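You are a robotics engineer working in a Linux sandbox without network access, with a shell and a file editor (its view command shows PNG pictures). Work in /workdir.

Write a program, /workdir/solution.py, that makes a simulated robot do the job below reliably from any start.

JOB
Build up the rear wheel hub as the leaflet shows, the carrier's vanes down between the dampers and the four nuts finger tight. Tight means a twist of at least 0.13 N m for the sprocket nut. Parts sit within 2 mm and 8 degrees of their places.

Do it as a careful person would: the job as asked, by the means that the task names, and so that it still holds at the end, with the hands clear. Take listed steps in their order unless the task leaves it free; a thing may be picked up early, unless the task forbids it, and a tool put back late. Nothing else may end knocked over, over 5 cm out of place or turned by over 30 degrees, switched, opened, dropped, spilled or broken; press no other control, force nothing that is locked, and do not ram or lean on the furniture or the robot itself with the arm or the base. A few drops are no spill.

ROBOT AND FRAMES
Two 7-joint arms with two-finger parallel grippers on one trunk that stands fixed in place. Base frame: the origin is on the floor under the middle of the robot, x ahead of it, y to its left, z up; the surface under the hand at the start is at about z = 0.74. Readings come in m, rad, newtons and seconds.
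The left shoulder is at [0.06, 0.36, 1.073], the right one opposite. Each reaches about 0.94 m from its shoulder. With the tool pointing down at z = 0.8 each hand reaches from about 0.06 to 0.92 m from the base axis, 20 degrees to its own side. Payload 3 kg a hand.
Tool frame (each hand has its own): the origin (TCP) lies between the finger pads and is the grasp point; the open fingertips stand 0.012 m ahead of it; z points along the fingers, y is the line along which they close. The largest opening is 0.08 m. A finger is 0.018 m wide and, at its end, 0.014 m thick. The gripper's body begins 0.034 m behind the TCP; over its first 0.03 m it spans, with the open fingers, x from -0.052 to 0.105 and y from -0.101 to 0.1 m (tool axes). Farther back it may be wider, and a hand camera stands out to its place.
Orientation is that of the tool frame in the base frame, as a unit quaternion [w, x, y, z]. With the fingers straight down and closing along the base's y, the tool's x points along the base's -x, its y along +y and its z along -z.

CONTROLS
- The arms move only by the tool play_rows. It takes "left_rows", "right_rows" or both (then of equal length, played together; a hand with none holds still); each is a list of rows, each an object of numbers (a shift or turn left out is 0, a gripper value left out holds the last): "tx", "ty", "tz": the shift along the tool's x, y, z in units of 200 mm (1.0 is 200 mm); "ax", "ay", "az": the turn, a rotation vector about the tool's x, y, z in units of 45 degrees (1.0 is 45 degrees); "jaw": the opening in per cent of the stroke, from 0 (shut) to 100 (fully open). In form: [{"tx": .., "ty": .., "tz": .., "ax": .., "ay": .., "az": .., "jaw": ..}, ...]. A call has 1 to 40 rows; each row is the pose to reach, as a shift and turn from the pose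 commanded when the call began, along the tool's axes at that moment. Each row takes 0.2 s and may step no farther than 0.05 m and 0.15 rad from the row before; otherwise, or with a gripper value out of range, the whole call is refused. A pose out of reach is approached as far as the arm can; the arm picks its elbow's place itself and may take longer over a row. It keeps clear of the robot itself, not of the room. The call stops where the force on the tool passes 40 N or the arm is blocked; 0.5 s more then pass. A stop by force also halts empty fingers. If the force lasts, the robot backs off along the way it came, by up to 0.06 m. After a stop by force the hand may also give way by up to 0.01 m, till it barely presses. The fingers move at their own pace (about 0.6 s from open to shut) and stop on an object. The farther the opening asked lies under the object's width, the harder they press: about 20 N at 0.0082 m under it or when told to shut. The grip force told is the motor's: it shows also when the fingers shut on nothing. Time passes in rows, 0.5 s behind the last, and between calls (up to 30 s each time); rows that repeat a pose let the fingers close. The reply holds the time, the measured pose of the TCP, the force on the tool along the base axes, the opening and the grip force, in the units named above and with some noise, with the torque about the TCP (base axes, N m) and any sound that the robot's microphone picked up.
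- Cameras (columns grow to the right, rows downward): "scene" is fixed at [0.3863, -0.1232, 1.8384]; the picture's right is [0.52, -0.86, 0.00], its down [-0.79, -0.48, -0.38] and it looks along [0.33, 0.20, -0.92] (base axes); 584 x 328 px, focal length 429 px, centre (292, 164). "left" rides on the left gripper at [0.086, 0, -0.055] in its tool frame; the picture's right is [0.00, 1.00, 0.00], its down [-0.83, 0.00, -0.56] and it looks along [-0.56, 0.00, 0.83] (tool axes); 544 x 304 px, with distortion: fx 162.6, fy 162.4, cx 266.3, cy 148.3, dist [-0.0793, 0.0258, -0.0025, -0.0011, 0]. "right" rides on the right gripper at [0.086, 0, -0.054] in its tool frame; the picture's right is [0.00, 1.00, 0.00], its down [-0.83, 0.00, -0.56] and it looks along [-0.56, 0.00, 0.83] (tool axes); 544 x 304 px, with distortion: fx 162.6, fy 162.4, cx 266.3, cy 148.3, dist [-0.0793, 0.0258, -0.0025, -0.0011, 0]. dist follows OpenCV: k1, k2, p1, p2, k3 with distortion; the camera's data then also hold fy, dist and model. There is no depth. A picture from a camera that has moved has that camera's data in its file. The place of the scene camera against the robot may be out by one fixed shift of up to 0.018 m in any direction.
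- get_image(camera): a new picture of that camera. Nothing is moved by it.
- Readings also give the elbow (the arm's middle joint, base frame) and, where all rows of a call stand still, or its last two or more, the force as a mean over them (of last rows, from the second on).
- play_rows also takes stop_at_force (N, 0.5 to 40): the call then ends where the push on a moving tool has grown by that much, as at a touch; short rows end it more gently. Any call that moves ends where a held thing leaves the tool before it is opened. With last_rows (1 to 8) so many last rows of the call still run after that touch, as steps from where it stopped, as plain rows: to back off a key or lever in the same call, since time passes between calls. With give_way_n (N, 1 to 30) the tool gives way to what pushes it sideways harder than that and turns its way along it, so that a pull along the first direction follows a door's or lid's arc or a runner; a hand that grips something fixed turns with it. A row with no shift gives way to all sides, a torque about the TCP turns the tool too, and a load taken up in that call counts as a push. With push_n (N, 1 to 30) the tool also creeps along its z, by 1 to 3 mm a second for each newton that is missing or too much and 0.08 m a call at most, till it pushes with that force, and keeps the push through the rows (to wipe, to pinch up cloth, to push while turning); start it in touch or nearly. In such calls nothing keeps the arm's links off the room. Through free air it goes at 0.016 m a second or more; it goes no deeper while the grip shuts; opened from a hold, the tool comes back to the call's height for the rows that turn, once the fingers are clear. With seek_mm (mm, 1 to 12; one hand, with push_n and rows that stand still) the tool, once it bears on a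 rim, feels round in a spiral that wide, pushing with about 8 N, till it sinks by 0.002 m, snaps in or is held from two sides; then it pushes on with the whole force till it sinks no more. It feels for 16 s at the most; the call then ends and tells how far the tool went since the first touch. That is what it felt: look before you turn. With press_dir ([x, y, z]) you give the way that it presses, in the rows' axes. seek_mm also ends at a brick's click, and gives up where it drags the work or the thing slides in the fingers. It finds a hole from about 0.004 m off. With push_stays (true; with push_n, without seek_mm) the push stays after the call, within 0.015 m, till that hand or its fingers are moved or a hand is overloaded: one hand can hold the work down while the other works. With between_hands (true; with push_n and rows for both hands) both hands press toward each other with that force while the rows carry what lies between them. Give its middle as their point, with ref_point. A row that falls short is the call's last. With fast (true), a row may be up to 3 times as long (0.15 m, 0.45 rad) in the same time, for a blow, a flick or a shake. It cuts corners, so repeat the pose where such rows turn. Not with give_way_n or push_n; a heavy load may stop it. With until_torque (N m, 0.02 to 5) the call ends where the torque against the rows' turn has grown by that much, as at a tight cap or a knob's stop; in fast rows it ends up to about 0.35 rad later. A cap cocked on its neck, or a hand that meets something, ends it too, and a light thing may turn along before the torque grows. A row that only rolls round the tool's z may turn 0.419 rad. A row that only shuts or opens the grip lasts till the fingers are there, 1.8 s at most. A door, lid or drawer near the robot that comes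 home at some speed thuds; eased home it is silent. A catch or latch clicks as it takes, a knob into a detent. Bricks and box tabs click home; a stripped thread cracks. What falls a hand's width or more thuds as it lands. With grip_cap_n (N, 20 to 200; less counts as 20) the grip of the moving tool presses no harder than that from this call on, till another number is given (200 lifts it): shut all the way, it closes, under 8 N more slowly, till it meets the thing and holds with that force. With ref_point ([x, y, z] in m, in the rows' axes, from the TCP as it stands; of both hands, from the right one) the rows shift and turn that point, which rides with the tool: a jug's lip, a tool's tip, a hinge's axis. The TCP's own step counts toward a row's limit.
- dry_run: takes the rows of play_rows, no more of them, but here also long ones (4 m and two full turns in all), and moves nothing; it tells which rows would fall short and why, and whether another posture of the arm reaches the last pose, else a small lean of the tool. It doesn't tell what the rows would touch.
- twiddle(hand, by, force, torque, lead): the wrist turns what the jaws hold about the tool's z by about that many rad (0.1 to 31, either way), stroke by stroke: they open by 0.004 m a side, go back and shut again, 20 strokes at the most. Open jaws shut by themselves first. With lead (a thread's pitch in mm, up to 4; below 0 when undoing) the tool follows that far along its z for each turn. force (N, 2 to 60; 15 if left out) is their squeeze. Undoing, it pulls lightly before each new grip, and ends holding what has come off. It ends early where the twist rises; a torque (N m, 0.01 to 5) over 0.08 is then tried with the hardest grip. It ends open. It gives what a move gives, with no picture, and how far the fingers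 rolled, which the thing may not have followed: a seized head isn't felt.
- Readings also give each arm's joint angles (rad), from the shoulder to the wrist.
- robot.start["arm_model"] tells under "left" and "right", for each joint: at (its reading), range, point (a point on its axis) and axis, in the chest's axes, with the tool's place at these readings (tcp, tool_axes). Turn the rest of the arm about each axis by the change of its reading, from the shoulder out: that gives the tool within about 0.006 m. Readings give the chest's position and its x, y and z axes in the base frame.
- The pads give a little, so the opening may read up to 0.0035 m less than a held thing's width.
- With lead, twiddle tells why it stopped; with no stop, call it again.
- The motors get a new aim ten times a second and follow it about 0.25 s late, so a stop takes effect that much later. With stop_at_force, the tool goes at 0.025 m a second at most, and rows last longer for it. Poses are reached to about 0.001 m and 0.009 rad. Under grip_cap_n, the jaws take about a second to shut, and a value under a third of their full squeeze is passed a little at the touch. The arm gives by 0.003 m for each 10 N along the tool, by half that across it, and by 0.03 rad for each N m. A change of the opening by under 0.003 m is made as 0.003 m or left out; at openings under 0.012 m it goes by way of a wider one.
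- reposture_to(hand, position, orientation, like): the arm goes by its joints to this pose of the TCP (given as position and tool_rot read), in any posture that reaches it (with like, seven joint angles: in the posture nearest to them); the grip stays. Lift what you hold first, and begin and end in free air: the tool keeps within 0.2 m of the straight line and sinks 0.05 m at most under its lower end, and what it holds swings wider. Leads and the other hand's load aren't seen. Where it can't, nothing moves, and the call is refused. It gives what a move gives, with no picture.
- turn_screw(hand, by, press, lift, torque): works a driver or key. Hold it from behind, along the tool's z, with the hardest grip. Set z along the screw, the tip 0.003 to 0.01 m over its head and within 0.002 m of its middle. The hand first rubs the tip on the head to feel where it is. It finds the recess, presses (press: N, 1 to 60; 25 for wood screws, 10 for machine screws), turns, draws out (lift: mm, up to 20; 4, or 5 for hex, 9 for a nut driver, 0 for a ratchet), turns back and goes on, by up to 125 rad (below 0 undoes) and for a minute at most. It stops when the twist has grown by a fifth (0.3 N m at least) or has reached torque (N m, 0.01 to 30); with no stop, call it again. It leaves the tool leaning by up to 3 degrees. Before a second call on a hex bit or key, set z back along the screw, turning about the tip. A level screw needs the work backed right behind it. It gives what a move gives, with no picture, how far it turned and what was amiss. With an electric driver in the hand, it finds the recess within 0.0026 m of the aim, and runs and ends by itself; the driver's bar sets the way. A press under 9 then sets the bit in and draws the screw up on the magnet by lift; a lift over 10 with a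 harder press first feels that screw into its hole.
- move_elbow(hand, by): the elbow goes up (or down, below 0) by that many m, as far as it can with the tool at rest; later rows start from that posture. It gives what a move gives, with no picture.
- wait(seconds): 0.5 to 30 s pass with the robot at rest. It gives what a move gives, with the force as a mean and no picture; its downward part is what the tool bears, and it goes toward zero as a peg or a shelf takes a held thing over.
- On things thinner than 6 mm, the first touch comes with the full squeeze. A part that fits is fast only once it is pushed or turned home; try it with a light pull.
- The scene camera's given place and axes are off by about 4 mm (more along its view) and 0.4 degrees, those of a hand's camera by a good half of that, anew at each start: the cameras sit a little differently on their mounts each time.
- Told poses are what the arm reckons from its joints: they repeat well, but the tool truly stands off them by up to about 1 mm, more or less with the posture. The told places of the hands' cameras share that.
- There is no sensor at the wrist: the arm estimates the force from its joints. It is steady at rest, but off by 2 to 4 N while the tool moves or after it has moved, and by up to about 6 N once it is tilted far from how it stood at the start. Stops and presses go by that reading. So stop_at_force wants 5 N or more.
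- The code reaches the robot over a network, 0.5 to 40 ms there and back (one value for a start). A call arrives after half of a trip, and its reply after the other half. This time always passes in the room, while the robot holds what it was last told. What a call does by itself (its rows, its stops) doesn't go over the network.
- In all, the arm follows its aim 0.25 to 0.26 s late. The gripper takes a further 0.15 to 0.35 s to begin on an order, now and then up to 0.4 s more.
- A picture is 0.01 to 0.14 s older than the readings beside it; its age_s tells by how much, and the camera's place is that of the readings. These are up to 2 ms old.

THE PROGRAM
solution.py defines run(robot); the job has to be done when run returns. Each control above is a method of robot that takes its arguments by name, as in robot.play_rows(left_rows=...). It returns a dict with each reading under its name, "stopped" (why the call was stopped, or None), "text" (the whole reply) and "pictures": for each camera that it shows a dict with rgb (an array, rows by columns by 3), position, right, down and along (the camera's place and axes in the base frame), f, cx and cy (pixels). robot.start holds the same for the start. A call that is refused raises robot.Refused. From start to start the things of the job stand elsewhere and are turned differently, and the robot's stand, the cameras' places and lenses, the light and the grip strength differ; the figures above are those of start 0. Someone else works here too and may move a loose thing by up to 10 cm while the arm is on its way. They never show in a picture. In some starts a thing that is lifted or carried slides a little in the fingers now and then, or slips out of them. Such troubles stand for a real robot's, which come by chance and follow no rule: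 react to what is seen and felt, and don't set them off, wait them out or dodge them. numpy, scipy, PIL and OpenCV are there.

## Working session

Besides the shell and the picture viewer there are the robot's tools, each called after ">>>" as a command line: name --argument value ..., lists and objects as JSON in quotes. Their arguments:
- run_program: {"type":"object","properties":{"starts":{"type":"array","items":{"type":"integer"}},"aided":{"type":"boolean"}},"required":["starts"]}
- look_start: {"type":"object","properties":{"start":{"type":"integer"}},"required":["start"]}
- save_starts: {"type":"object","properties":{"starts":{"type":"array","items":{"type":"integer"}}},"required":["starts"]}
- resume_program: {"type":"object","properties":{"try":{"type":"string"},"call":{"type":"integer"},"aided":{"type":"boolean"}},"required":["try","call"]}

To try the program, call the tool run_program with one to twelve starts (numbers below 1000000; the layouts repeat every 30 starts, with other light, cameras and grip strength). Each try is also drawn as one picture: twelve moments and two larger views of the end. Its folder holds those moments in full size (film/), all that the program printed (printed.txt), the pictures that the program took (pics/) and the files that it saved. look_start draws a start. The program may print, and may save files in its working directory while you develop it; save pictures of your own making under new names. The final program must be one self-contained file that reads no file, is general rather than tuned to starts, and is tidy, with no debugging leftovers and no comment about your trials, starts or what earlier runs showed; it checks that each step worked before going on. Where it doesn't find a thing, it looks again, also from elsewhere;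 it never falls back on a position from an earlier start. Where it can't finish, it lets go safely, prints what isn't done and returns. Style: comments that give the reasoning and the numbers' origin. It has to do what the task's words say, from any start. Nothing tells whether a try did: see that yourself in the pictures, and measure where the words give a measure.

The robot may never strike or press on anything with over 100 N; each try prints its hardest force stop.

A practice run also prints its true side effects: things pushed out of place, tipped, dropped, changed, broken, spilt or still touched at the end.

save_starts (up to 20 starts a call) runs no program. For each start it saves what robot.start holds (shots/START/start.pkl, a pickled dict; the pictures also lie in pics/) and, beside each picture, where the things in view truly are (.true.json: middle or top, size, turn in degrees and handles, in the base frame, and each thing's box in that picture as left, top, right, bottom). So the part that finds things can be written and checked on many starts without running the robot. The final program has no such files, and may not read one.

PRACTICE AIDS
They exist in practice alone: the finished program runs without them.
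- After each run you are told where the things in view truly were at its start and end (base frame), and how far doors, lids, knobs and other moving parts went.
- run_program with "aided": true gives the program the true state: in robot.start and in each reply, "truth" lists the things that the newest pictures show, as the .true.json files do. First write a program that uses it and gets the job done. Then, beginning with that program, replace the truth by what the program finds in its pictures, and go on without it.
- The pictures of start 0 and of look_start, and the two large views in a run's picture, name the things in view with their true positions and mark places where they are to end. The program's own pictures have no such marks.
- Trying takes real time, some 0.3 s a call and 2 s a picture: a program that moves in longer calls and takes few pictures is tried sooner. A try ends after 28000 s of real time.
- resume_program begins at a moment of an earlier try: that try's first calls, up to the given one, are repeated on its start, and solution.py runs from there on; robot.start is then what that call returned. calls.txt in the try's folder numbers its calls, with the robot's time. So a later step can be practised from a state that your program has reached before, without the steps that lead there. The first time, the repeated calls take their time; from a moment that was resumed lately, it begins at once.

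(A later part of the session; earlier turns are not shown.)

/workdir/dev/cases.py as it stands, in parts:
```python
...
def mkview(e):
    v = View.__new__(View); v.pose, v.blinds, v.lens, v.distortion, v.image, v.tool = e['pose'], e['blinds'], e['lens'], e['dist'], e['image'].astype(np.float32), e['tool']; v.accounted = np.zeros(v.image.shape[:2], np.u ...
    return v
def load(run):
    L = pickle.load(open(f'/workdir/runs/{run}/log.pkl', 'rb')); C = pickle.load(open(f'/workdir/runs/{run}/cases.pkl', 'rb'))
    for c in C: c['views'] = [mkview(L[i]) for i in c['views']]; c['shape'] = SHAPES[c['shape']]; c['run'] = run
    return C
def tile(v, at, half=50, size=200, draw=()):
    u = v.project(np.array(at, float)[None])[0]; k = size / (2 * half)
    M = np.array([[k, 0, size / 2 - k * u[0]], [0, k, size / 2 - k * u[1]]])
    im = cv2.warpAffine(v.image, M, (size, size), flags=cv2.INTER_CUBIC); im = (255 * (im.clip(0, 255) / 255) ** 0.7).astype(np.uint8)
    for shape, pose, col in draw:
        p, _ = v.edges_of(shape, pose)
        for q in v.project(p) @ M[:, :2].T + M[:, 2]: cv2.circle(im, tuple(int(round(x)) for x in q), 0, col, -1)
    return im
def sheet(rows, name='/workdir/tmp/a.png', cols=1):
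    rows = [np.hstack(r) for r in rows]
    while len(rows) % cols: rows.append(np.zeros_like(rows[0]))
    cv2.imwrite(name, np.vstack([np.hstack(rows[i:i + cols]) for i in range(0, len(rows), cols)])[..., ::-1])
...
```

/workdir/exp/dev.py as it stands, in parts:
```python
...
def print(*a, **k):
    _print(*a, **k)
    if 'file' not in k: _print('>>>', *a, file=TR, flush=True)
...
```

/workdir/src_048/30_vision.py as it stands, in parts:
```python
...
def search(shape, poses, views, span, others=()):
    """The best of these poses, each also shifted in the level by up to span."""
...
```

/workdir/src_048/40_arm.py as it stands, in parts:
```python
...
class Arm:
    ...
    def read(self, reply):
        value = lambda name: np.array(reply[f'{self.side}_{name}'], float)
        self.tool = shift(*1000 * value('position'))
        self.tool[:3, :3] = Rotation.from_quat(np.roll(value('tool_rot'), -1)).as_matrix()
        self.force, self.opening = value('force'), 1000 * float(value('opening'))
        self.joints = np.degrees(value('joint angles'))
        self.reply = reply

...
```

```bash
cd /workdir; d=runs/049_start75; n=$(grep -n '== fit washer' $d/trace.txt | head -1 | cut -d: -f1); sed -n "$n,\$p" $d/trace.txt | head -60 | cut -c1-200; sed -n "$n,\$p" $d/trace.txt | grep -E '>>>|rough plan|lower ->|tumbled.*q 0.[4-9]' | cut -c1-150 | head -90
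```

```text
== fit washer [54.  0. 26.] call 382 real 849 loose hub0 bea0 dam0 car0 spr0 was4 nut4 col1
  r c383 t793.9 n2 [645.7 -86.3 902.3] y44.0 err [-0.2 -0.2  0.1] F [ 0.4 -1.   0.7] op 47.8/0   
  r c384 t797.6 n16 [ 598.9 -479.8  950.7] y-0.0 err [-1.1  0.2  0.7] F [1.  0.7 0.4] op 79.8/0   
  l c385 t801.2 n15 [844.  284.8 822.5] y-0.1 err [-0.5 -0.1  0.1] F [-2.2  1.   1.2] op 79.4/0   
 look 87 take call 386
   fit#543 washer examine [87] [823.85 284.99 755.74] yaw -0.00 lean [-0.04  0.01] q 0.81
   fit#544 washer examine [87] [827.67 285.47 746.71] yaw 0.00 lean [ 0.01 -0.01] q 0.58
   fit#545 washer examine [87] [829.39 285.55 742.76] yaw 0.00 lean [ 0.01 -0.  ] q 0.52
  l c387 t803.2 n4 [823.5 284.8 787.9] y-0.1 err [-0.4 -0.2  0.2] F [-0.5  1.5  0.8] op 38.5/0   
 look 88 take call 388
   fit#546 washer examine [87, 88] [823.28 284.94 757.07] yaw -0.00 lean [-0.04 -0.  ] q 0.81
   fit#547 washer examine [87, 88] [827.93 285.55 745.85] yaw -0.00 lean [-0.01 -0.  ] q 0.42
   fit#548 washer examine [87, 88] [829.26 285.72 743.32] yaw 0.00 lean [ 0.   -0.01] q 0.39
  l c389 t805.7 n9 [823.3 285.1 763.9] y-0.1 err [ 0.   0.2 -0.2] F [-1.2  0.   0.8] op 38.5/0 {'stop_at_force': 7}  
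   lower -> -0.17
  l c390 t806.8 n1 [823.3 285.  764.3] y-0.1 err [0.  0.  0.3] F [-1.5  1.4  1.4] op 21.0/25   
 look 89 take call 391
   fit#549 washer see_load [89] [-0.31  0.1  -0.34] yaw -0.00 lean [-0.18 -0.15] q 0.93
  l c392 t807.8 n2 [823.1 284.  783.6] y-0.1 err [-0.2 -1.  -0.4] F [-1.6  1.2 -0.8] op 21.0/25   
  l c393 t812.7 n20 [701.2 -88.4 864. ] y-30.3 err [ 1.1 -1.1  0.5] F [-1.6  1.2  0.1] op 21.0/25   
 look 90 sight call 394
   fit#550 washer see_load [90] [ 0.   -0.01 -0.13] yaw 0.00 lean [-0.23  0.09] q 0.70
   fit#551 sprocket see_hub [90] [646.8  -85.98 829.69] yaw 89.23 lean [0.02 0.05] q 0.83
  l c395 t813.9 n2 [701.3 -86.7 858.1] y-30.9 err [ 0.2  0.3 -0.5] F [-1.3  1.1  1. ] op 21.0/25   
  l c396 t815.3 n7 [701.2 -87.5 856.2] y-30.9 err [ 0.1 -0.5  8.6] F [-2.5  0.6  1.3] op 20.9/26 {'stop_at_force': 7} stopped in row 5 (left hand): the force on the tool changed by as much as was aske
  l c397 t816.9 n5 [700.3 -87.2 853.7] y-30.9 err [-0.8 -0.2  6.1] F [-0.8  0.3  2. ] op 20.9/25 {'stop_at_force': 7} stopped in row 5 (left hand): the force on the tool changed by as much as was aske
   lower -> 6.10
  l c398 t818.2 n4 [701.7 -86.8 864.6] y-30.9 err [0.6 0.2 1. ] F [-1.4  0.3 -0.4] op 20.9/25   
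 look 91 sight call 399
   fit#552 washer see_load [91] [-0.    0.   -4.86] yaw 0.00 lean [-0.27  0.09] q 0.23
   fit#553 sprocket see_hub [91] [646.88 -85.89 829.62] yaw 89.29 lean [0.   0.05] q 0.85
  l c400 t819.4 n2 [700.5 -87.2 858.6] y-30.9 err [-0.1 -0.7  0. ] F [-1.   0.9  1.5] op 20.9/25   
  l c401 t820.1 n1 [700.4 -86.8 858.7] y-30.9 err [-0.3 -0.7  0.1] F [ 1.1 -1.4  1.9] op 20.9/25   
  l c402 t821.9 n7 [700.3 -86.9 853.6] y-30.9 err [-0.3 -0.4  6. ] F [-1.8  0.1  1.8] op 20.9/26 {'stop_at_force': 7} stopped in row 6 (left hand): the force on the tool changed by as much as was aske
  l c403 t823.1 n4 [700.3 -86.9 853.5] y-30.4 err [-0.3 -0.4  5.9] F [-1.6  0.4  2.3] op 20.9/25 {'stop_at_force': 7} stopped in row 4 (left hand): the force on the tool changed by as much as was aske
   lower -> 5.90
  l c404 t835.0 n5 [700.3 -87.2 850.9] y-30.6 err [-0.  -0.3 -1.4] F [-3.1  2.3  3. ] op 21.0/25 {'push_n': 12, 'seek_mm': 3} stopped in row 5 (left hand): it sank and bears again, or is held from two
  l c405 t836.4 n4 [701.9 -86.4 864.4] y-30.6 err [0.7 0.4 0.8] F [-0.9  1.6  0.1] op 21.0/25   
 look 92 sight call 406
   fit#554 washer see_load [92] [-0.   -0.   -2.49] yaw -0.00 lean [0.07 0.23] q 0.17
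   fit#555 sprocket see_hub [92] [646.76 -86.46 829.66] yaw 89.71 lean [-0.03  0.15] q 0.86
  l c407 t837.5 n2 [702.1 -87.3 859.3] y-30.6 err [0.4 0.1 0.7] F [-0.5  0.4  0.2] op 21.0/26   
  l c408 t839.5 n7 [701.9 -87.8 851.6] y-30.3 err [ 0.2 -0.4  4. ] F [-0.5  1.3  1.2] op 21.0/25 {'stop_at_force': 7} stopped in row 7 (left hand): the force on the tool changed by as much as was aske
  l c409 t840.8 n3 [702.1 -88.  851.5] y-30.3 err [ 0.4 -0.6  3.9] F [-1.3  1.3  1.5] op 21.0/25 {'stop_at_force': 7} stopped in row 3 (left hand): the force on the tool changed by as much as was aske
   lower -> 3.90
  l c410 t847.1 n5 [705.2 -89.1 844.3] y-30.3 err [ 3.1 -1.1 -6.5] F [-1.3  2.1  2.3] op 19.8/26 {'push_n': 12, 'seek_mm': 3} stopped in row 5 (left hand): it sank and bears again, or is held from two
  l c411 t848.3 n3 [703.4 -88.3 845.8] y-30.3 err [ 1.7 -0.9 -0.6] F [-0.9  0.1  0.2] op 19.8/25 {'stop_at_force': 7} stopped in row 3 (left hand): the force on the tool changed by as much as was aske
   lower -> -0.60
  l c412 t849.2 n1 [703.4 -88.3 845.8] y-30.3 err [-0.  -0.   0.1] F [-0.9  0.1  0.5] op 31.8/0   
  l c413 t850.1 n2 [701.1 -87.4 857.6] y-30.3 err [ 0.2 -0.6  0.7] F [-1.1  1.5 -0.2] op 31.8/0   
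  l c414 t852.3 n4 [700.6 -88.2 861.5] y-30.4 err [-0.3 -1.4  4.6] F [-1.3  0.5  5.5] op 14.3/1   
  l c415 t853.8 n16 [702.5 -87.6 862. ] y-30.4 err [ 1.6 -0.8 29.1] F [0.2 2.1 7.7] op 4.1/0 {'stop_at_force': 7} stopped in row 5 (left hand): the force on the tool changed by as much as was asked; t
  l c416 t854.9 n14 [701.3 -87.1 862. ] y-30.4 err [ 0.4 -0.3 29.1] F [-0.1  0.4  3.2] op 13.0/3 {'stop_at_force': 7} stopped in row 3 (left hand): the force on the tool changed by as much as was aske
   lower -> 29.10
   feel -> 17.10
  l c417 t856.9 n5 [703.6 -88.1 856.3] y-30.4 err [ 2.3 -1.  -4.1] F [-1.7  1.  23.2] op 16.6/18 {'push_n': 25}  
  l c418 t858.2 n4 [700.  -86.5 861.3] y-30.4 err [-0.9  0.3  4.4] F [0.8 0.5 3.3] op 10.0/1  stopped in row 3 (left hand): the held thing left the tool; the commanded pose is now the measured one 
>>> Trying again to fit a washer: stopped in row 3 (left hand): the held thing left the tool; the commanded pose is now the measured one
  l c419 t859.6 n1 [699.8 -86.2 861.6] y-30.4 err [-0.2  0.3  1.9] F [-0.4  0.7 -1.6] op 20.2/0   
  l c420 t860.7 n3 [699.8 -86.2 902.1] y-30.4 err [-0.2  0.3 -0.1] F [-0.3  0.9 -0.3] op 20.2/0   
   lower -> -0.17
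   lower -> 6.10
   lower -> 5.90
   lower -> 3.90
   lower -> -0.60
   lower -> 29.10
>>> Trying again to fit a washer: stopped in row 3 (left hand): the held thing left the tool; the commanded pose is now the measured one
   fit#780 washer tumbled 101 [ 592. -105.  834.] -> [ 593.1 -110.9  837.1] lean 51 q 0.56
   fit#826 washer tumbled 109 [ 623. -139.  825.] -> [ 623.4 -143.8  827.6] lean 42 q 0.47
   fit#837 washer tumbled 109 [ 698. -110.  825.] -> [ 697.8 -110.7  831.4] lean 43 q 0.49
   fit#896 washer tumbled 113 [ 698. -111.  831.] -> [ 696.7 -114.8  834.5] lean 56 q 0.47
   rough plan cost 26.4 right [ 702. -118.  845.] yaw 152 lean 30 width 21.4 wide 38
   lower -> 18.78
>>> Trying again to fit a washer: the fingers met something by the washer
   fit#929 washer tumbled 117 [ 621. -136.  825.] -> [ 615.7 -136.9  829.4] lean 43 q 0.41
   fit#976 washer tumbled 117 [ 621. -134.  834.] -> [ 620.2 -129.9  839.6] lean 35 q 0.43
   fit#988 washer tumbled 121 [ 620. -130.  840.] -> [ 613.9 -135.7  836.5] lean 51 q 0.41
   rough plan cost 20.6 right [ 611. -141.  847.] yaw 57 lean 30 width 21.4 wide 38
   lower -> 3.50
>>> Trying again to fit a washer: the grip on the washer is 0.0 wide
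   rough plan cost 25.0 right [ 674. -143.  846.] yaw 118 lean 20 width 21.4 wide 29
   lower -> 14.85
>>> Trying again to fit a washer: the fingers met something by the washer
   fit#1114 washer tumbled 133 [615. -62. 834.] -> [617.7 -62.2 837.8] lean 26 q 0.40
   fit#1125 washer tumbled 133 [ 612. -131.  822.] -> [ 610.9 -133.7  830.2] lean 50 q 0.57
   fit#1173 washer tumbled 137 [ 611. -134.  830.] -> [ 605.2 -127.8  837.1] lean 51 q 0.40
   rough plan cost 27.6 right [ 602. -130.  848.] yaw 36 lean 20 width 21.5 wide 38
   lower -> 1.94
>>> Trying again to fit a washer: the grip on the washer is 0.0 wide
   fit#1195 washer tumbled 141 [ 699. -110.  825.] -> [ 699.5 -115.7  827.7] lean 42 q 0.51
   fit#1222 washer tumbled 141 [ 592. -224.  747.] -> [ 591.  -216.   744.6] lean 53 q 0.40
   fit#1268 washer tumbled 149 [ 668. -139.  825.] -> [ 669.3 -141.9  828.4] lean 41 q 0.41
   fit#1334 washer tumbled 157 [ 697. -110.  825.] -> [ 697.5 -110.7  831. ] lean 44 q 0.49
   fit#1345 washer tumbled 157 [ 622. -138.  825.] -> [ 621.8 -139.4  830.4] lean 42 q 0.49
   fit#1367 washer tumbled 157 [ 727. -103.  801.] -> [ 725.6 -107.8  807.1] lean 44 q 0.41
   fit#1438 washer tumbled 165 [ 624. -140.  825.] -> [ 620.5 -140.8  828.5] lean 40 q 0.50
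   fit#1497 washer tumbled 165 [ 623. -119.  825.] -> [ 627.7 -126.9  830.5] lean 60 q 0.43
   fit#1578 washer tumbled 173 [616. -59. 831.] -> [609.3 -57.  838.2] lean 38 q 0.40
   rough plan cost 39.5 right [603. -69. 848.] yaw 100 lean 20 width 21.5 wide 38
   lower -> 3.38
>>> Trying again to fit a washer: the grip on the washer is 0.0 wide
   fit#1672 washer tumbled 181 [ 624. -140.  825.] -> [ 622.3 -143.9  827.5] lean 40 q 0.46
   fit#1766 washer tumbled 189 [ 623. -137.  828.] -> [ 622.2 -142.9  828.1] lean 40 q 0.46
   fit#1777 washer tumbled 189 [594. -64. 822.] -> [588.9 -64.7 828.4] lean 49 q 0.40
   rough plan cost 57.3 right [ 611. -147.  848.] yaw 67 lean 40 width 21.5 wide 30
   lower -> 6.03
>>> Trying again to fit a washer: the grip on the washer is 0.0 wide
   rough plan cost 67.7 left [ 600. -106.  843.] yaw -103 lean 0 width 21.4 wide 38
   lower -> 5.22
>>> Trying again to fit a washer: the grip on the washer is 0.0 wide
   fit#2033 washer tumbled 209 [ 628. -133.  832.] -> [ 623.9 -140.7  834.3] lean 55 q 0.42
   rough plan cost 76.2 right [ 624. -141.  846.] yaw -22 lean 0 width 14.2 wide 38
   lower -> 1.45
>>> Trying again to fit a washer: the grip on the washer is 0.0 wide
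   fit#2111 washer tumbled 213 [ 601. -113.  825.] -> [ 605.8 -106.6  827.5] lean 40 q 0.41
   fit#2149 washer tumbled 221 [ 668. -140.  825.] -> [ 668.9 -142.9  828.3] lean 41 q 0.41
   fit#2172 washer tumbled 221 [ 620. -139.  825.] -> [ 623.6 -143.8  829.4] lean 52 q 0.48
   rough plan cost 79.5 right [ 624. -144.  843.] yaw 46 lean 0 width 21.2 wide 29
   lower -> 5.10
>>> Trying again to fit a washer: the grip on the washer is 0.0 wide
   fit#2280 washer tumbled 229 [ 638. -208.  747.] -> [ 630.5 -206.1  755.8] lean 57 q 0.43
   fit#2375 washer tumbled 241 [ 669. -143.  828.] -> [ 663.5 -138.4  833.2] lean 55 q 0.40
   rough plan cost 41.2 right [ 659. -138.  844.] yaw -0 lean 20 width 21.3 wide 38
   lower -> 5.62
>>> Trying again to fit a washer: the grip on the washer is 0.0 wide
   fit#2387 washer tumbled 245 [ 694. -111.  825.] -> [ 698.9 -116.5  832.7] lean 47 q 0.44
   rough plan cost 57.3 right [ 695. -124.  846.] yaw 138 lean 20 width 21.4 wide 38
   lower -> 4.48
>>> Trying again to fit a washer: the grip on the washer is 0.0 wide
   fit#2483 washer tumbled 253 [670. -34. 825.] -> [668.9 -33.5 829.1] lean 39 q 0.44
   fit#2494 washer tumbled 253 [ 621. -137.  825.] -> [ 614.3 -140.   831.4] lean 44 q 0.41
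   fit#2592 washer tumbled 261 [617. -59. 831.] -> [610.1 -55.7 838.3] lean 38 q 0.40
   fit#2603 washer tumbled 261 [ 668. -137.  822.] -> [ 668.8 -143.2  827.8] lean 45 q 0.40
   rough plan cost 67.0 left [612. -48. 855.] yaw -57 lean 40 width 21.4 wide 29
   lower -> 0.09
>>> Trying again to fit a washer: the grip on the washer is 0.0 wide
   fit#2682 washer tumbled 269 [ 624. -139.  825.] -> [ 620.2 -140.7  829.1] lean 42 q 0.51
   fit#2717 washer tumbled 269 [607. -59. 831.] -> [602.5 -66.8 834.9] lean 50 q 0.40
   rough plan cost 88.3 left [584. -63. 849.] yaw -3 lean 30 width 21.1 wide 38
   lower -> 14.77
>>> Trying again to fit a washer: the fingers met something by the washer
   fit#2755 washer tumbled 277 [ 624. -140.  825.] -> [ 622.4 -143.9  827.3] lean 40 q 0.45
   fit#2801 washer tumbled 277 [624. -55. 825.] -> [627.1 -49.1 832.1] lean 44 q 0.44
   fit#2852 washer tumbled 285 [ 624. -137.  828.] -> [ 621.  -141.4  828.6] lean 40 q 0.50
   fit#2863 washer tumbled 285 [594. -64. 822.] -> [588.7 -65.  827.7] lean 48 q 0.41
   fit#2927 washer tumbled 293 [ 622. -139.  825.] -> [ 620.7 -138.9  831. ] lean 43 q 0.51
   fit#2960 washer tumbled 293 [ 694. -112.  828.] -> [ 695.6 -115.4  830.7] lean 43 q 0.47
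   fit#3159 washer tumbled 309 [616. -59. 831.] -> [608.9 -56.5 837.8] lean 38 q 0.48
   fit#3170 washer tumbled 309 [ 669. -137.  822.] -> [ 670.2 -142.4  828.3] lean 46 q 0.43
   fit#3284 washer tumbled 317 [573. -14. 750.] -> [570.6 -16.5 753.4] lean 43 q 0.40
```

View /workdir/runs/049_start75/film.png

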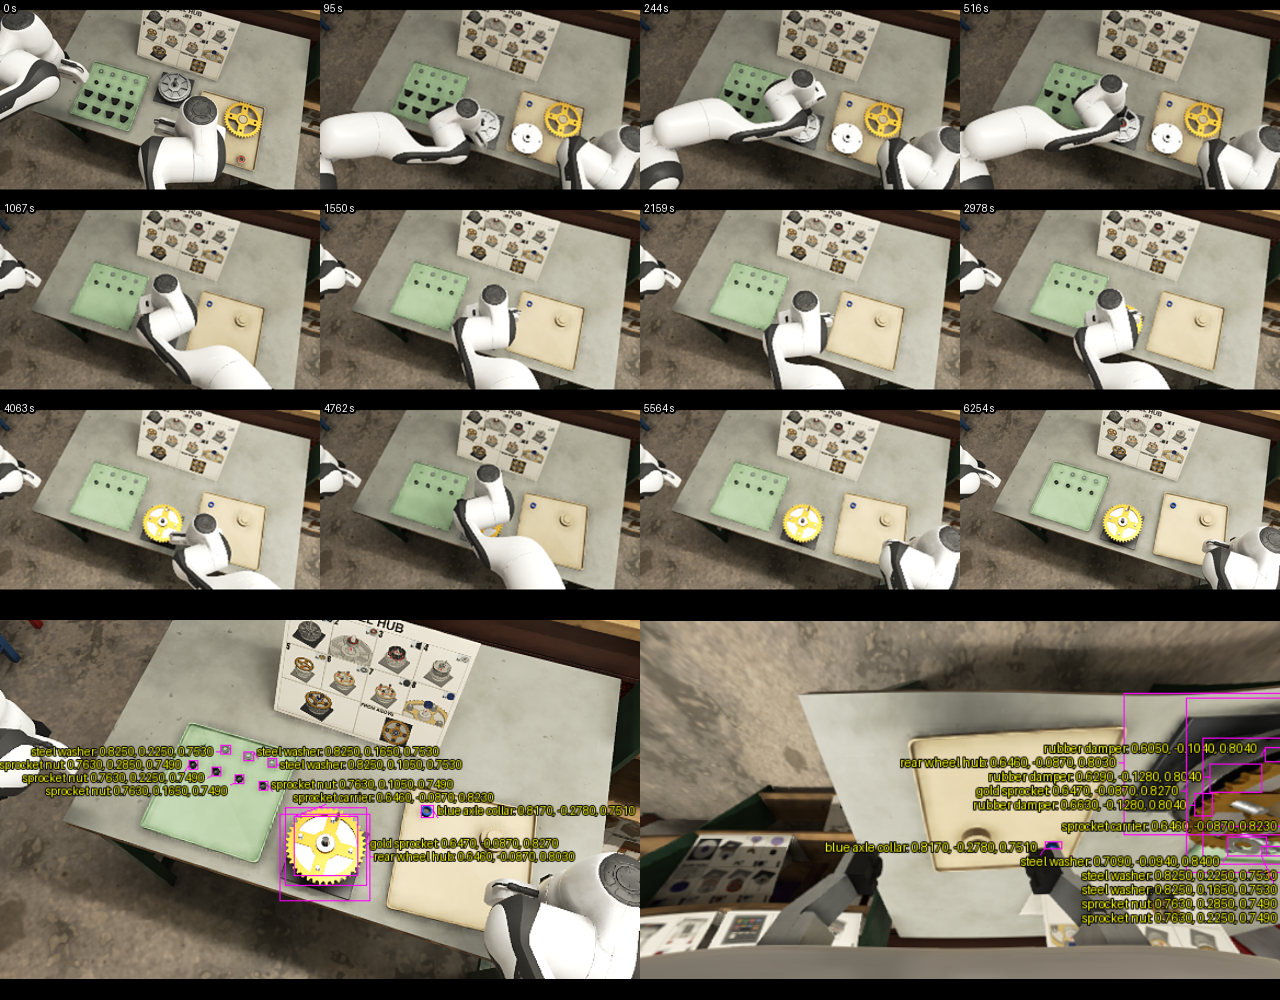

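```bash
cd /workdir/dev; cat cases.py | head -60; cat > v75.py <<'E'
from cases import *
run='049_start75'
L = pickle.load(open(f'/workdir/runs/{run}/log.pkl', 'rb'))
T=[tile(mkview(L[i]), at, half, 300, []) for i,at,half in [(87,(824,285,755),22),(88,(824,285,755),28),(89,(824,285,755),35),(90,(701,-87,852),40),(91,(701,-87,852),40),(92,(701,-87,852),40),(93,(703,-88,840),35),(94,(703,-88,840),35),(95,(703,-88,840),35),(96,(703,-88,840),35)]]
T+= [T[0]*0]*2
sheet([T[i:i+4] for i in range(0,12,4)])
E
python v75.py; cd ..; for d in runs/049_start* runs/037_start* runs/026_start* runs/027_start*; do echo -n "$(basename $d): "; awk '/^== fit/{n=substr($3,1,3); if (n=="was"||n=="nut") printf " | %s", n} /lower ->/{ if (n=="was"||n=="nut") printf " %.0f",$3 }' $d/trace.txt | cut -c1-250; echo; done | grep -v '^$'
```

```text
import pickle, sys, cv2, numpy as np
src = ''.join(open('/workdir/src/' + f).read() for f in sorted(__import__('os').listdir('/workdir/src')) if f.endswith('.py'))
exec(compile(src, 'src', 'exec'))
SHAPES = {s.name: s for s in (HUB, *HANDLING)}
def mkview(e):
    v = View.__new__(View); v.pose, v.blinds, v.lens, v.distortion, v.image, v.tool = e['pose'], e['blinds'], e['lens'], e['dist'], e['image'].astype(np.float32), e['tool']; v.accounted = np.zeros(v.image.shape[:2], np.uint8)
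    return v
def load(run):
    L = pickle.load(open(f'/workdir/runs/{run}/log.pkl', 'rb')); C = pickle.load(open(f'/workdir/runs/{run}/cases.pkl', 'rb'))
    for c in C: c['views'] = [mkview(L[i]) for i in c['views']]; c['shape'] = SHAPES[c['shape']]; c['run'] = run
    return C
def tile(v, at, half=50, size=200, draw=()):
    u = v.project(np.array(at, float)[None])[0]; k = size / (2 * half)
    M = np.array([[k, 0, size / 2 - k * u[0]], [0, k, size / 2 - k * u[1]]])
    im = cv2.warpAffine(v.image, M, (size, size), flags=cv2.INTER_CUBIC); im = (255 * (im.clip(0, 255) / 255) ** 0.7).astype(np.uint8)
    for shape, pose, col in draw:
        p, _ = v.edges_of(shape, pose)
        for q in v.project(p) @ M[:, :2].T + M[:, 2]: cv2.circle(im, tuple(int(round(x)) for x in q), 0, col, -1)
    return im
def sheet(rows, name='/workdir/tmp/a.png', cols=1):
    rows = [np.hstack(r) for r in rows]
    while len(rows) % cols: rows.append(np.zeros_like(rows[0]))
    cv2.imwrite(name, np.vstack([np.hstack(rows[i:i + cols]) for i in range(0, len(rows), cols)])[..., ::-1])
if __name__ == '__main__':
    C = load(sys.argv[1]); half = int(sys.argv[2]) if len(sys.argv) > 2 else 60
    sheet([[tile(v, c['at'] - 30 * UP, half, 190) for v in c['views']] for c in C], cols=2)
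049_start74:  | was 1 0 0 13 | was 0 -0 -0 12 | was 0 -1 1 12 | was -1 -0 -0 13 | nut 0 3 1 13 | nut 0 | nut -0 5 5 12 | nut -0 1 12 | nut | nut 7 | nut 7 | nut 0 1 12
049_start75:  | was -0 6 6 4 -1 29 19 4 15 2 3 6 5 1 5 6 4 0 15 9 4 4 4 -0 0 14 4 23
049_start76:  | was -0 -0 0 12 | was -1 10 0 -1 12 | was -0 1 0 12 | was 0 0 1 12 | nut -1 -0 12 | nut 0 0 12 | nut 0 -0 12 | nut -1 -0 12
049_start77:  | was 0 8 -0 0 12 | was 0 0 0 12 | was -0 1 0 12 | was 0 1 0 12 | nut -0 4 0 14 14 0 -0
049_start78:  | was 0 -1 0 12 | was 1 -0 0 12 | was -0 0 0 12 | was -0 1 0 12 | nut 1 -1 12 | nut 0 -0 12 | nut -0 -0 12 | nut 0 0 12
049_start79:  | was 0 -0 -0 12 | was 0 0 0 12 | was 0 0 -0 12 | was 0 -0 0 12 | nut -0 5 4 12 | nut -0 0 12 | nut -1 -0 12 | nut -0 0 12
037_start61:  | was -0 -0 0 12 | was -0 0 0 12 | was 1 -1 0 12 | was 0 0 0 12 | nut 0 1 12 | nut -0 -0 12 | nut 0 -0 12 | nut 0 0 12
037_start62: 
037_start67:  | was 0 0 -0 12 | was -0 0 0 12 | was -0 0 0 12 | was 0 0 0 12 | nut 0 -0 12 | nut -0 0 12 | nut 1 0 12 | nut -0 0 12
037_start69: 
037_start70:  | was -0 9 0 0 12 | was 0 0 -0 12 | was 0 -0 -0 12 | was -0 -0 0 12 | nut -0 -0 12 | nut 0 0 12 | nut 0 1 12 | nut -0 0 12
037_start71:  | was 1 0 -1 12 | was -0 0 0 12 | was -1 0 1 12 | was -0 0 -0 12 | nut -0 0 12 | nut -0 0 12 | nut -0 0 12 | nut -0 -0 12
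037_start72:  | was 0 0 -0 12 | was -0 8 9 -1 12 | was 0 -0 -0 12 | was -0 -0 0 12 | nut 1 0 12 | nut -0 4 0 12 | nut 0 -0 12 | nut 0 1 12
037_start73: 
026_start36:  | was 0 -1 -0 12 | was 0 0 0 12 | was -0 0 -0 12 | was -0 -1 -0 12 | nut -0 | nut -0 -0 12 | nut -0 1 12 | nut -0 0 12 | nut -0 | nut -0 -0 12
026_start38:  | was -1 0 1 12 | was -0 0 0 12 | was -0 0 0 12 | was 0 0 0 12 | nut 0 0 12 | nut 0 -0 12 | nut 0 -0 12 | nut -0 0 12
026_start50:  | was 0 1 -0 12 | was -0 8 0 0 12 | was 0 0 -0 12 | was -0 -0 0 12 | nut -0 -0 12 | nut -0 0 12 | nut -0 -0 12 | nut -0 0 12
026_start52:  | was -0 -0 -0 12 | was -0 1 0 12 | was -1 1 -1 12 | was -0 1 0 12 | nut 0 0 12 | nut 0 -0 12 | nut -0 1 12 | nut 0 0 12
027_start34:  | was 0 -0 0 12 | was 0 -0 0 12 | was -0 -0 -0 12 | was 1 0 0 12 | nut 0 -0 12 | nut 0 -1 12 | nut -1 -0 12 | nut 0 -0 12
027_start49:  | was 0 0 0 12 | was -1 -0 -0 12 | was -1 -0 0 12 | was -0 0 0 12 | nut -0 -0 12 | nut 0 -0 12 | nut -0 -0 12 | nut 0 -0 12
027_start54:  | was 0 -0 1 12 | was -0 0 0 12 | was 0 -0 0 12 | was 0 9 6 -0 12 | nut -0 -1 12 | nut -0 -0 12 | nut -0 1 12 | nut 0 -1 12
027_start58:  | was 0 -1 -0 12 | was 1 0 0 12 | was -0 0 0 12 | was -0 -0 0 12 | nut | nut 0 -1 12 | nut -0 0 12 | nut 0 -0 12 | nut 0 0 12
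027_start59:  | was -0 -0 1 12 | was 0 -0 -0 12 | was -0 0 0 12 | was 0 0 0 12 | nut 1 0 12 | nut 1 0 12 | nut -0 0 12 | nut 0 1 12
027_start60:  | was 0 1 1 12 | was -0 0 0 12 | was 0 0 0 12 | was -0 -1 0 12 | nut -0 -0 14 | nut -0 0 12 | nut 0 -0 12 | nut 0 0 12
027_start63:  | was 0 2 0 12 | was 0 0 1 12 | was -0 0 1 12 | was | was 0 -0 -0 12 | nut -0 -0 12 | nut 1 -0 12 | nut 0 -0 12 | nut 0 -0 12
027_start65:  | was 0 0 0 12 | was 0 0 0 12 | was 0 1 -0 12 | was 0 -0 0 12 | nut 0 0 12 | nut -1 0 12 | nut -0 -0 12 | nut 1 0 12
```

View /workdir/tmp/a.png

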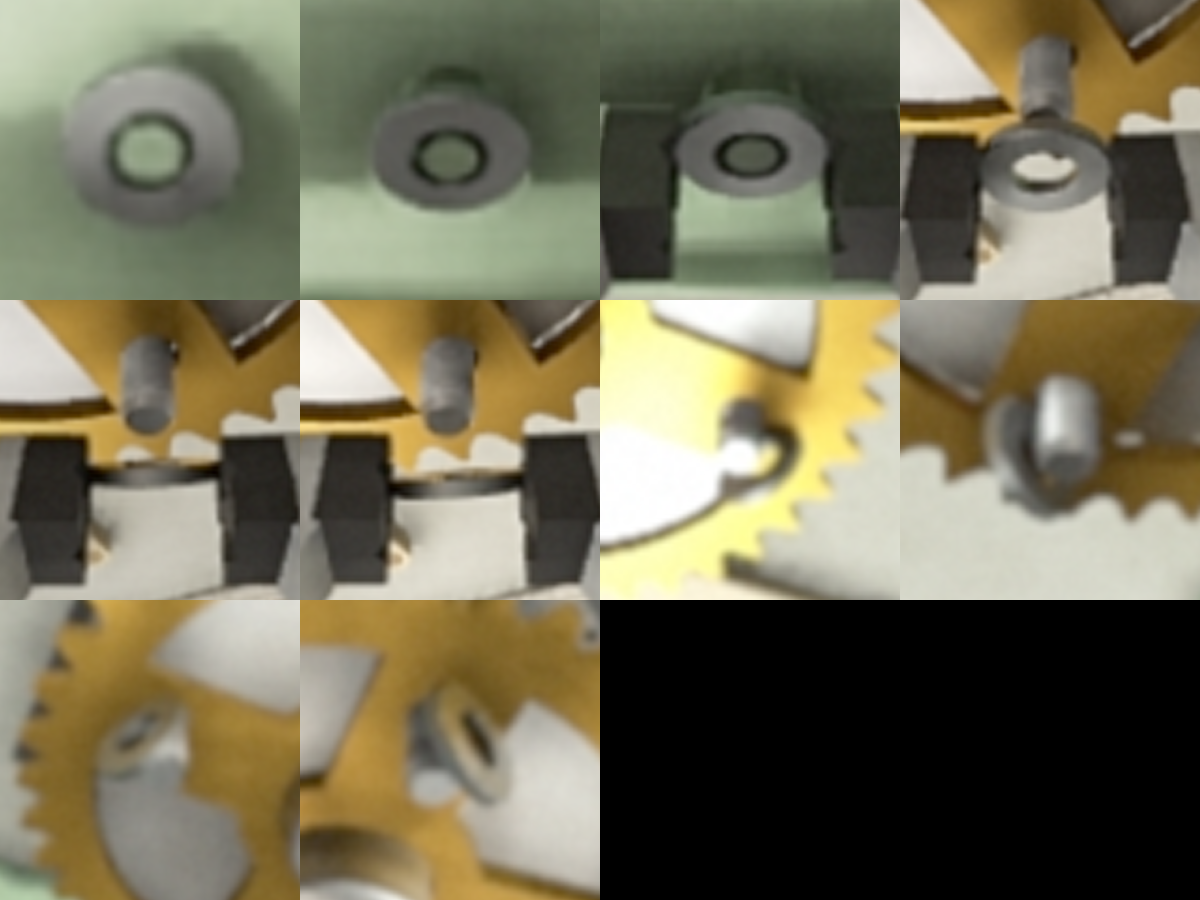

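```bash
cd /workdir/dev; cat > wash.py <<'E'
import re, glob, pickle, numpy as np, sys
kind=sys.argv[1]
for d in sorted(glob.glob('/workdir/runs/0[2-9][0-9]_start*')):
    if d.split('/')[-1][:3] not in sys.argv[2:]: continue
    try: S=pickle.load(open(d+'/states.pkl','rb'))
    except Exception: continue
    txt=open(d+'/trace.txt').read()
    for blk in txt.split('== fit ')[1:]:
        if not blk.startswith(kind): continue
        call=int(re.search(r'call (\d+)',blk).group(1)); table=S[call]['arms'][0][1]
        ex=re.findall(r'%s examine \[(\d+(?:, \d+)?)\] \[([^\]]*)\].* q ([\d.]+)'%kind,blk)
        one=[(float(q),np.array(p.split(),float)) for v,p,q in ex if ',' not in v]; two=[(float(q),np.array(p.split(),float)) for v,p,q in ex if ',' in v]
        if not two: continue
        q1,p1=max(one,key=lambda t:t[0]); q2,p2=max(two,key=lambda t:t[0])
        sl=re.findall(r'see_load \[\d+\] \[([^\]]*)\].* q ([\d.]+)',blk)
        lo=[float(x) for x in re.findall(r'lower -> ([-\d.]+)',blk)]
        hub=re.findall(r'see_hub \[\d+\] \[([^\]]*)\]',blk)
        if len(sl)<2: continue
        a=np.array(sl[0][0].split(),float); b=np.array(sl[1][0].split(),float)
        print(d[-11:], 'z1 %.1f z2 %.1f q %.2f'%(p1[2]-table,p2[2]-table,q2), 'dx %.1f'%(p2[0]-p1[0]), 'load',a,'sight',b[2],sl[1][1], 'hubz %.1f'%(float(hub[0].split()[2])-table-89.5), 'MISS' if lo[1]>1.8 else '', np.round(lo[1:4]) if lo[1]>1.8 else '')
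E
python wash.py washer 026 027 037 049
```

```text
026_start36 z1 15.2 z2 15.0 q 0.71 dx 0.1 load [ 0.83 -0.04 -0.08] sight 0.06 0.80 hubz -0.3  
026_start36 z1 15.2 z2 15.3 q 0.72 dx -0.0 load [-0.06 -0.09  0.05] sight -0.0 0.65 hubz 0.2  
026_start36 z1 15.5 z2 15.2 q 0.82 dx 0.1 load [ 1.03  0.06 -0.  ] sight 0.04 0.87 hubz 0.3  
026_start36 z1 15.5 z2 14.9 q 0.78 dx 0.4 load [0.63 0.1  0.1 ] sight 0.02 0.89 hubz -0.2  
026_start38 z1 15.2 z2 15.2 q 0.84 dx -0.1 load [-0.09  0.14  0.01] sight 0.09 0.84 hubz -0.3  
026_start38 z1 15.1 z2 14.9 q 0.83 dx 0.1 load [0.54 0.06 0.02] sight 0.04 0.92 hubz 0.1  
026_start38 z1 15.8 z2 15.1 q 0.86 dx 0.4 load [-0.09  0.05 -0.07] sight -0.06 0.92 hubz 0.2  
026_start38 z1 15.5 z2 15.2 q 0.91 dx 0.2 load [ 0.31  0.04 -0.08] sight -0.13 0.89 hubz -0.0  
026_start50 z1 15.4 z2 15.3 q 0.83 dx 0.0 load [-0.62 -0.09  0.06] sight 0.08 0.84 hubz -0.2  
026_start50 z1 15.7 z2 15.6 q 0.87 dx 0.0 load [ 0.25  0.02 -0.1 ] sight -0.01 0.79 hubz 0.1 MISS [8. 0. 0.]
026_start50 z1 15.9 z2 15.0 q 0.88 dx 0.5 load [-0.6  -0.05  0.03] sight -0.01 0.76 hubz 0.3  
026_start50 z1 15.7 z2 15.1 q 0.86 dx 0.4 load [ 0.71  0.03 -0.04] sight -0.0 0.84 hubz -0.2  
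026_start52 z1 15.2 z2 15.1 q 0.85 dx 0.1 load [ 0.98 -0.   -0.1 ] sight -0.06 0.87 hubz 0.0  
026_start52 z1 15.4 z2 15.2 q 0.87 dx 0.3 load [-0.04 -0.03 -0.08] sight -0.04 0.92 hubz 0.3  
026_start52 z1 15.4 z2 15.2 q 0.82 dx 0.1 load [ 0.41  0.16 -0.1 ] sight -0.07 0.82 hubz 0.3  
026_start52 z1 15.5 z2 15.0 q 0.88 dx 0.4 load [ 0.79  0.13 -0.03] sight -0.02 0.71 hubz 0.1  
027_start34 z1 15.6 z2 15.2 q 0.82 dx 0.2 load [0.37 0.   0.26] sight -0.13 0.72 hubz -0.4  
027_start34 z1 15.4 z2 14.9 q 0.84 dx 0.0 load [ 0.33 -0.03  0.29] sight -0.09 0.78 hubz 0.1  
027_start34 z1 15.5 z2 15.4 q 0.89 dx 0.0 load [-0.18 -0.25 -0.21] sight -0.05 0.79 hubz 0.2  
027_start34 z1 15.1 z2 15.1 q 0.88 dx 0.0 load [ 0.16 -0.07  0.09] sight -2.81 0.71 hubz -0.2  
027_start49 z1 15.5 z2 15.1 q 0.72 dx 0.1 load [0.31 0.15 0.2 ] sight -0.12 0.68 hubz -0.4  
027_start49 z1 15.9 z2 15.0 q 0.74 dx 0.4 load [0.15 0.21 0.1 ] sight -0.2 0.75 hubz 0.1  
027_start49 z1 15.4 z2 15.6 q 0.81 dx -0.1 load [0.09 0.31 0.03] sight -0.11 0.75 hubz 0.3  
027_start49 z1 16.0 z2 15.8 q 0.83 dx 0.1 load [-0.33  0.25 -0.33] sight -0.21 0.68 hubz -0.2  
027_start54 z1 14.8 z2 14.2 q 0.59 dx 0.4 load [0.43 0.11 0.4 ] sight -0.07 0.79 hubz -0.3  
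027_start54 z1 2.6 z2 14.6 q 0.62 dx -7.0 load [0.45 0.03 0.44] sight 0.21 0.84 hubz 0.2  
027_start54 z1 14.8 z2 15.0 q 0.73 dx -0.4 load [0.15 0.09 0.19] sight 0.01 0.84 hubz 0.4  
027_start54 z1 15.4 z2 15.6 q 0.68 dx -0.0 load [ 0.05 -0.22  0.08] sight 0.2 0.71 hubz 0.0 MISS [ 9.  6. -0.]
027_start58 z1 15.5 z2 15.4 q 0.78 dx 0.0 load [ 0.31 -0.06  0.33] sight 0.3 0.84 hubz -0.2  
027_start58 z1 15.4 z2 15.9 q 0.86 dx -0.3 load [0.11 0.08 0.03] sight -0.03 0.87 hubz 0.4  
027_start58 z1 15.1 z2 15.6 q 0.88 dx -0.3 load [ 0.02  0.1  -0.03] sight -0.12 0.89 hubz 0.3  
027_start58 z1 15.7 z2 15.6 q 0.81 dx 0.1 load [0.32 0.04 0.38] sight 0.03 0.84 hubz -0.0  
027_start59 z1 15.2 z2 15.6 q 0.87 dx -0.2 load [0.35 0.07 0.25] sight -0.07 0.78 hubz -0.2  
027_start59 z1 15.4 z2 14.8 q 0.84 dx 0.2 load [0.46 0.11 0.33] sight -0.1 0.85 hubz 0.1  
027_start59 z1 15.2 z2 16.0 q 0.88 dx -0.4 load [0.18 0.21 0.07] sight -0.22 0.65 hubz 0.2  
027_start59 z1 15.3 z2 15.2 q 0.80 dx 0.0 load [ 0.    0.18 -0.01] sight -0.03 0.68 hubz 0.1  
027_start60 z1 15.5 z2 15.3 q 0.84 dx 0.1 load [0.19 0.11 0.19] sight -0.08 0.80 hubz -0.4  
027_start60 z1 15.3 z2 15.1 q 0.94 dx 0.1 load [-0.01  0.12  0.06] sight -0.07 0.85 hubz 0.0  
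027_start60 z1 15.0 z2 15.5 q 0.84 dx -0.2 load [0.16 0.2  0.17] sight 0.05 0.82 hubz 0.3  
027_start60 z1 7.5 z2 14.7 q 0.79 dx -4.1 load [0.28 0.03 0.21] sight -0.13 0.84 hubz 0.1  
027_start63 z1 15.2 z2 15.4 q 0.77 dx -0.1 load [0.4  0.17 0.42] sight 0.16 0.89 hubz -0.2  
027_start63 z1 15.2 z2 15.0 q 0.87 dx 0.0 load [0.24 0.16 0.19] sight -0.13 0.89 hubz 0.1  
027_start63 z1 15.6 z2 15.2 q 0.85 dx 0.2 load [ 0.31 -0.08  0.38] sight 0.3 0.66 hubz 0.4  
027_start63 z1 15.5 z2 14.8 q 0.86 dx 0.5 load [0.25 0.16 0.28] sight -0.07 0.92 hubz 0.1  
027_start65 z1 15.3 z2 15.3 q 0.79 dx 0.0 load [ 0.07 -0.22  0.03] sight 0.17 0.92 hubz -0.2  
027_start65 z1 15.7 z2 15.8 q 0.75 dx -0.1 load [-0.12  0.03 -0.2 ] sight -0.05 0.89 hubz 0.2  
027_start65 z1 15.5 z2 15.2 q 0.83 dx 0.2 load [ 0.11 -0.08  0.11] sight 0.1 0.92 hubz 0.3  
027_start65 z1 15.3 z2 15.1 q 0.93 dx 0.1 load [ 0.03 -0.05  0.11] sight -0.03 0.84 hubz 0.1  
037_start61 z1 15.3 z2 15.8 q 0.65 dx -0.2 load [ 0.09  0.16 -0.02] sight -0.15 0.78 hubz -0.2  
037_start61 z1 15.0 z2 16.0 q 0.79 dx -0.3 load [-0.12  0.16 -0.15] sight -0.13 0.80 hubz 0.1  
037_start61 z1 15.3 z2 15.3 q 0.70 dx -0.1 load [ 0.23 -0.03  0.12] sight 0.11 0.71 hubz 0.2  
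037_start61 z1 15.2 z2 15.9 q 0.76 dx -0.3 load [0.28 0.14 0.12] sight -0.11 0.68 hubz -0.2  
037_start67 z1 15.3 z2 15.6 q 0.86 dx -0.2 load [-0.1  -0.02 -0.03] sight -0.55 0.80 hubz -0.3  
037_start67 z1 15.5 z2 15.4 q 0.84 dx -0.0 load [0.22 0.04 0.17] sight -0.08 0.75 hubz 0.1  
037_start67 z1 15.4 z2 14.8 q 0.88 dx 0.2 load [0.22 0.13 0.22] sight -0.03 0.89 hubz 0.3  
037_start67 z1 15.7 z2 15.3 q 0.82 dx 0.2 load [ 0.8  -0.08  0.82] sight 0.31 0.92 hubz -0.2  
037_start70 z1 6.5 z2 15.6 q 0.74 dx -4.1 load [ 0.01  0.07 -0.06] sight -0.16 0.65 hubz -0.3 MISS [9. 0. 0.]
037_start70 z1 15.4 z2 15.1 q 0.68 dx 0.0 load [ 0.18 -0.02  0.13] sight -0.08 0.68 hubz 0.1  
037_start70 z1 15.5 z2 15.3 q 0.86 dx 0.0 load [0.16 0.12 0.07] sight 0.0 0.79 hubz 0.3  
037_start70 z1 14.9 z2 15.2 q 0.78 dx -0.4 load [ 0.19 -0.    0.1 ] sight -0.03 0.84 hubz -0.2  
037_start71 z1 15.1 z2 15.9 q 0.81 dx -0.4 load [0.23 0.2  0.12] sight -0.09 0.62 hubz -0.2  
037_start71 z1 15.3 z2 15.6 q 0.82 dx -0.1 load [0.09 0.08 0.03] sight -0.15 0.68 hubz 0.0  
037_start71 z1 14.9 z2 15.2 q 0.83 dx -0.4 load [0.03 0.08 0.01] sight -0.05 0.95 hubz 0.2  
037_start71 z1 15.5 z2 15.0 q 0.82 dx 0.4 load [0.31 0.03 0.24] sight -0.08 0.82 hubz -0.0  
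037_start72 z1 15.7 z2 15.3 q 0.88 dx 0.1 load [-0.03  0.03 -0.03] sight -0.03 0.75 hubz -0.3  
037_start72 z1 15.2 z2 15.9 q 0.83 dx -0.4 load [-0.19 -0.07 -0.24] sight -0.12 0.78 hubz 0.2 MISS [ 8.  9. -1.]
037_start72 z1 14.8 z2 14.6 q 0.87 dx 0.0 load [0.18 0.11 0.23] sight 0.04 0.92 hubz 0.3  
037_start72 z1 15.1 z2 15.0 q 0.92 dx -0.0 load [ 0.15 -0.12  0.11] sight 0.0 0.87 hubz -0.1  
049_start74 z1 15.5 z2 16.0 q 0.82 dx -0.2 load [0.29 0.13 0.27] sight -0.07 0.68 hubz 0.1  
049_start74 z1 15.6 z2 16.0 q 0.80 dx -0.2 load [0.21 0.03 0.22] sight -0.14 0.85 hubz 0.7  
049_start74 z1 15.4 z2 15.9 q 0.88 dx -0.3 load [0.16 0.11 0.1 ] sight -0.22 0.79 hubz 0.5  
049_start74 z1 15.2 z2 16.0 q 0.88 dx -0.4 load [-0.09 -0.01 -0.02] sight -0.02 0.74 hubz 0.6  
049_start75 z1 15.5 z2 16.9 q 0.81 dx -0.6 load [-0.31  0.1  -0.34] sight -0.13 0.70 hubz -0.0 MISS [6. 6. 4.]
049_start76 z1 15.6 z2 15.6 q 0.72 dx -0.1 load [0.22 0.1  0.17] sight -0.04 0.72 hubz -0.1  
049_start76 z1 15.4 z2 15.8 q 0.83 dx -0.3 load [0.27 0.04 0.12] sight 0.08 0.82 hubz 0.2 MISS [10.  0. -1.]
049_start76 z1 15.9 z2 15.6 q 0.87 dx 0.1 load [ 0.05  0.05 -0.  ] sight -0.19 0.82 hubz 0.4  
049_start76 z1 15.5 z2 15.2 q 0.82 dx 0.2 load [ 0.31 -0.09  0.36] sight -0.14 0.82 hubz 0.2  
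049_start77 z1 15.5 z2 15.4 q 0.90 dx 0.1 load [0.17 0.25 0.13] sight -0.04 0.72 hubz 0.1 MISS [ 8. -0.  0.]
049_start77 z1 15.4 z2 16.2 q 0.84 dx -0.4 load [ 0.09  0.2  -0.03] sight -0.1 0.70 hubz 0.3  
049_start77 z1 15.5 z2 16.1 q 0.88 dx -0.4 load [ 0.08  0.16 -0.04] sight -0.09 0.84 hubz 0.4  
049_start77 z1 15.3 z2 15.9 q 0.82 dx -0.5 load [ 0.13  0.14 -0.03] sight -0.05 0.89 hubz 0.2  
049_start78 z1 15.4 z2 15.5 q 0.68 dx -0.1 load [0.18 0.05 0.1 ] sight -0.16 0.70 hubz -0.1  
049_start78 z1 14.9 z2 15.2 q 0.69 dx -0.6 load [0.14 0.05 0.06] sight -0.09 0.68 hubz 0.2  
049_start78 z1 15.8 z2 15.6 q 0.79 dx 0.1 load [-0.    0.2  -0.03] sight -0.04 0.69 hubz 0.2  
049_start78 z1 15.0 z2 15.7 q 0.78 dx -0.2 load [0.11 0.2  0.12] sight -0.06 0.88 hubz 0.3  
049_start79 z1 15.5 z2 15.4 q 0.83 dx 0.1 load [-0.01  0.16  0.  ] sight -0.11 0.65 hubz 0.0  
049_start79 z1 15.1 z2 14.9 q 0.83 dx 0.1 load [0.08 0.09 0.1 ] sight -0.05 0.65 hubz 0.1  
049_start79 z1 15.3 z2 14.7 q 0.90 dx 0.3 load [0.18 0.15 0.16] sight -0.13 0.72 hubz 0.4  
049_start79 z1 15.5 z2 15.2 q 0.81 dx 0.2 load [0.22 0.08 0.09] sight -0.19 0.71 hubz 0.3  
```

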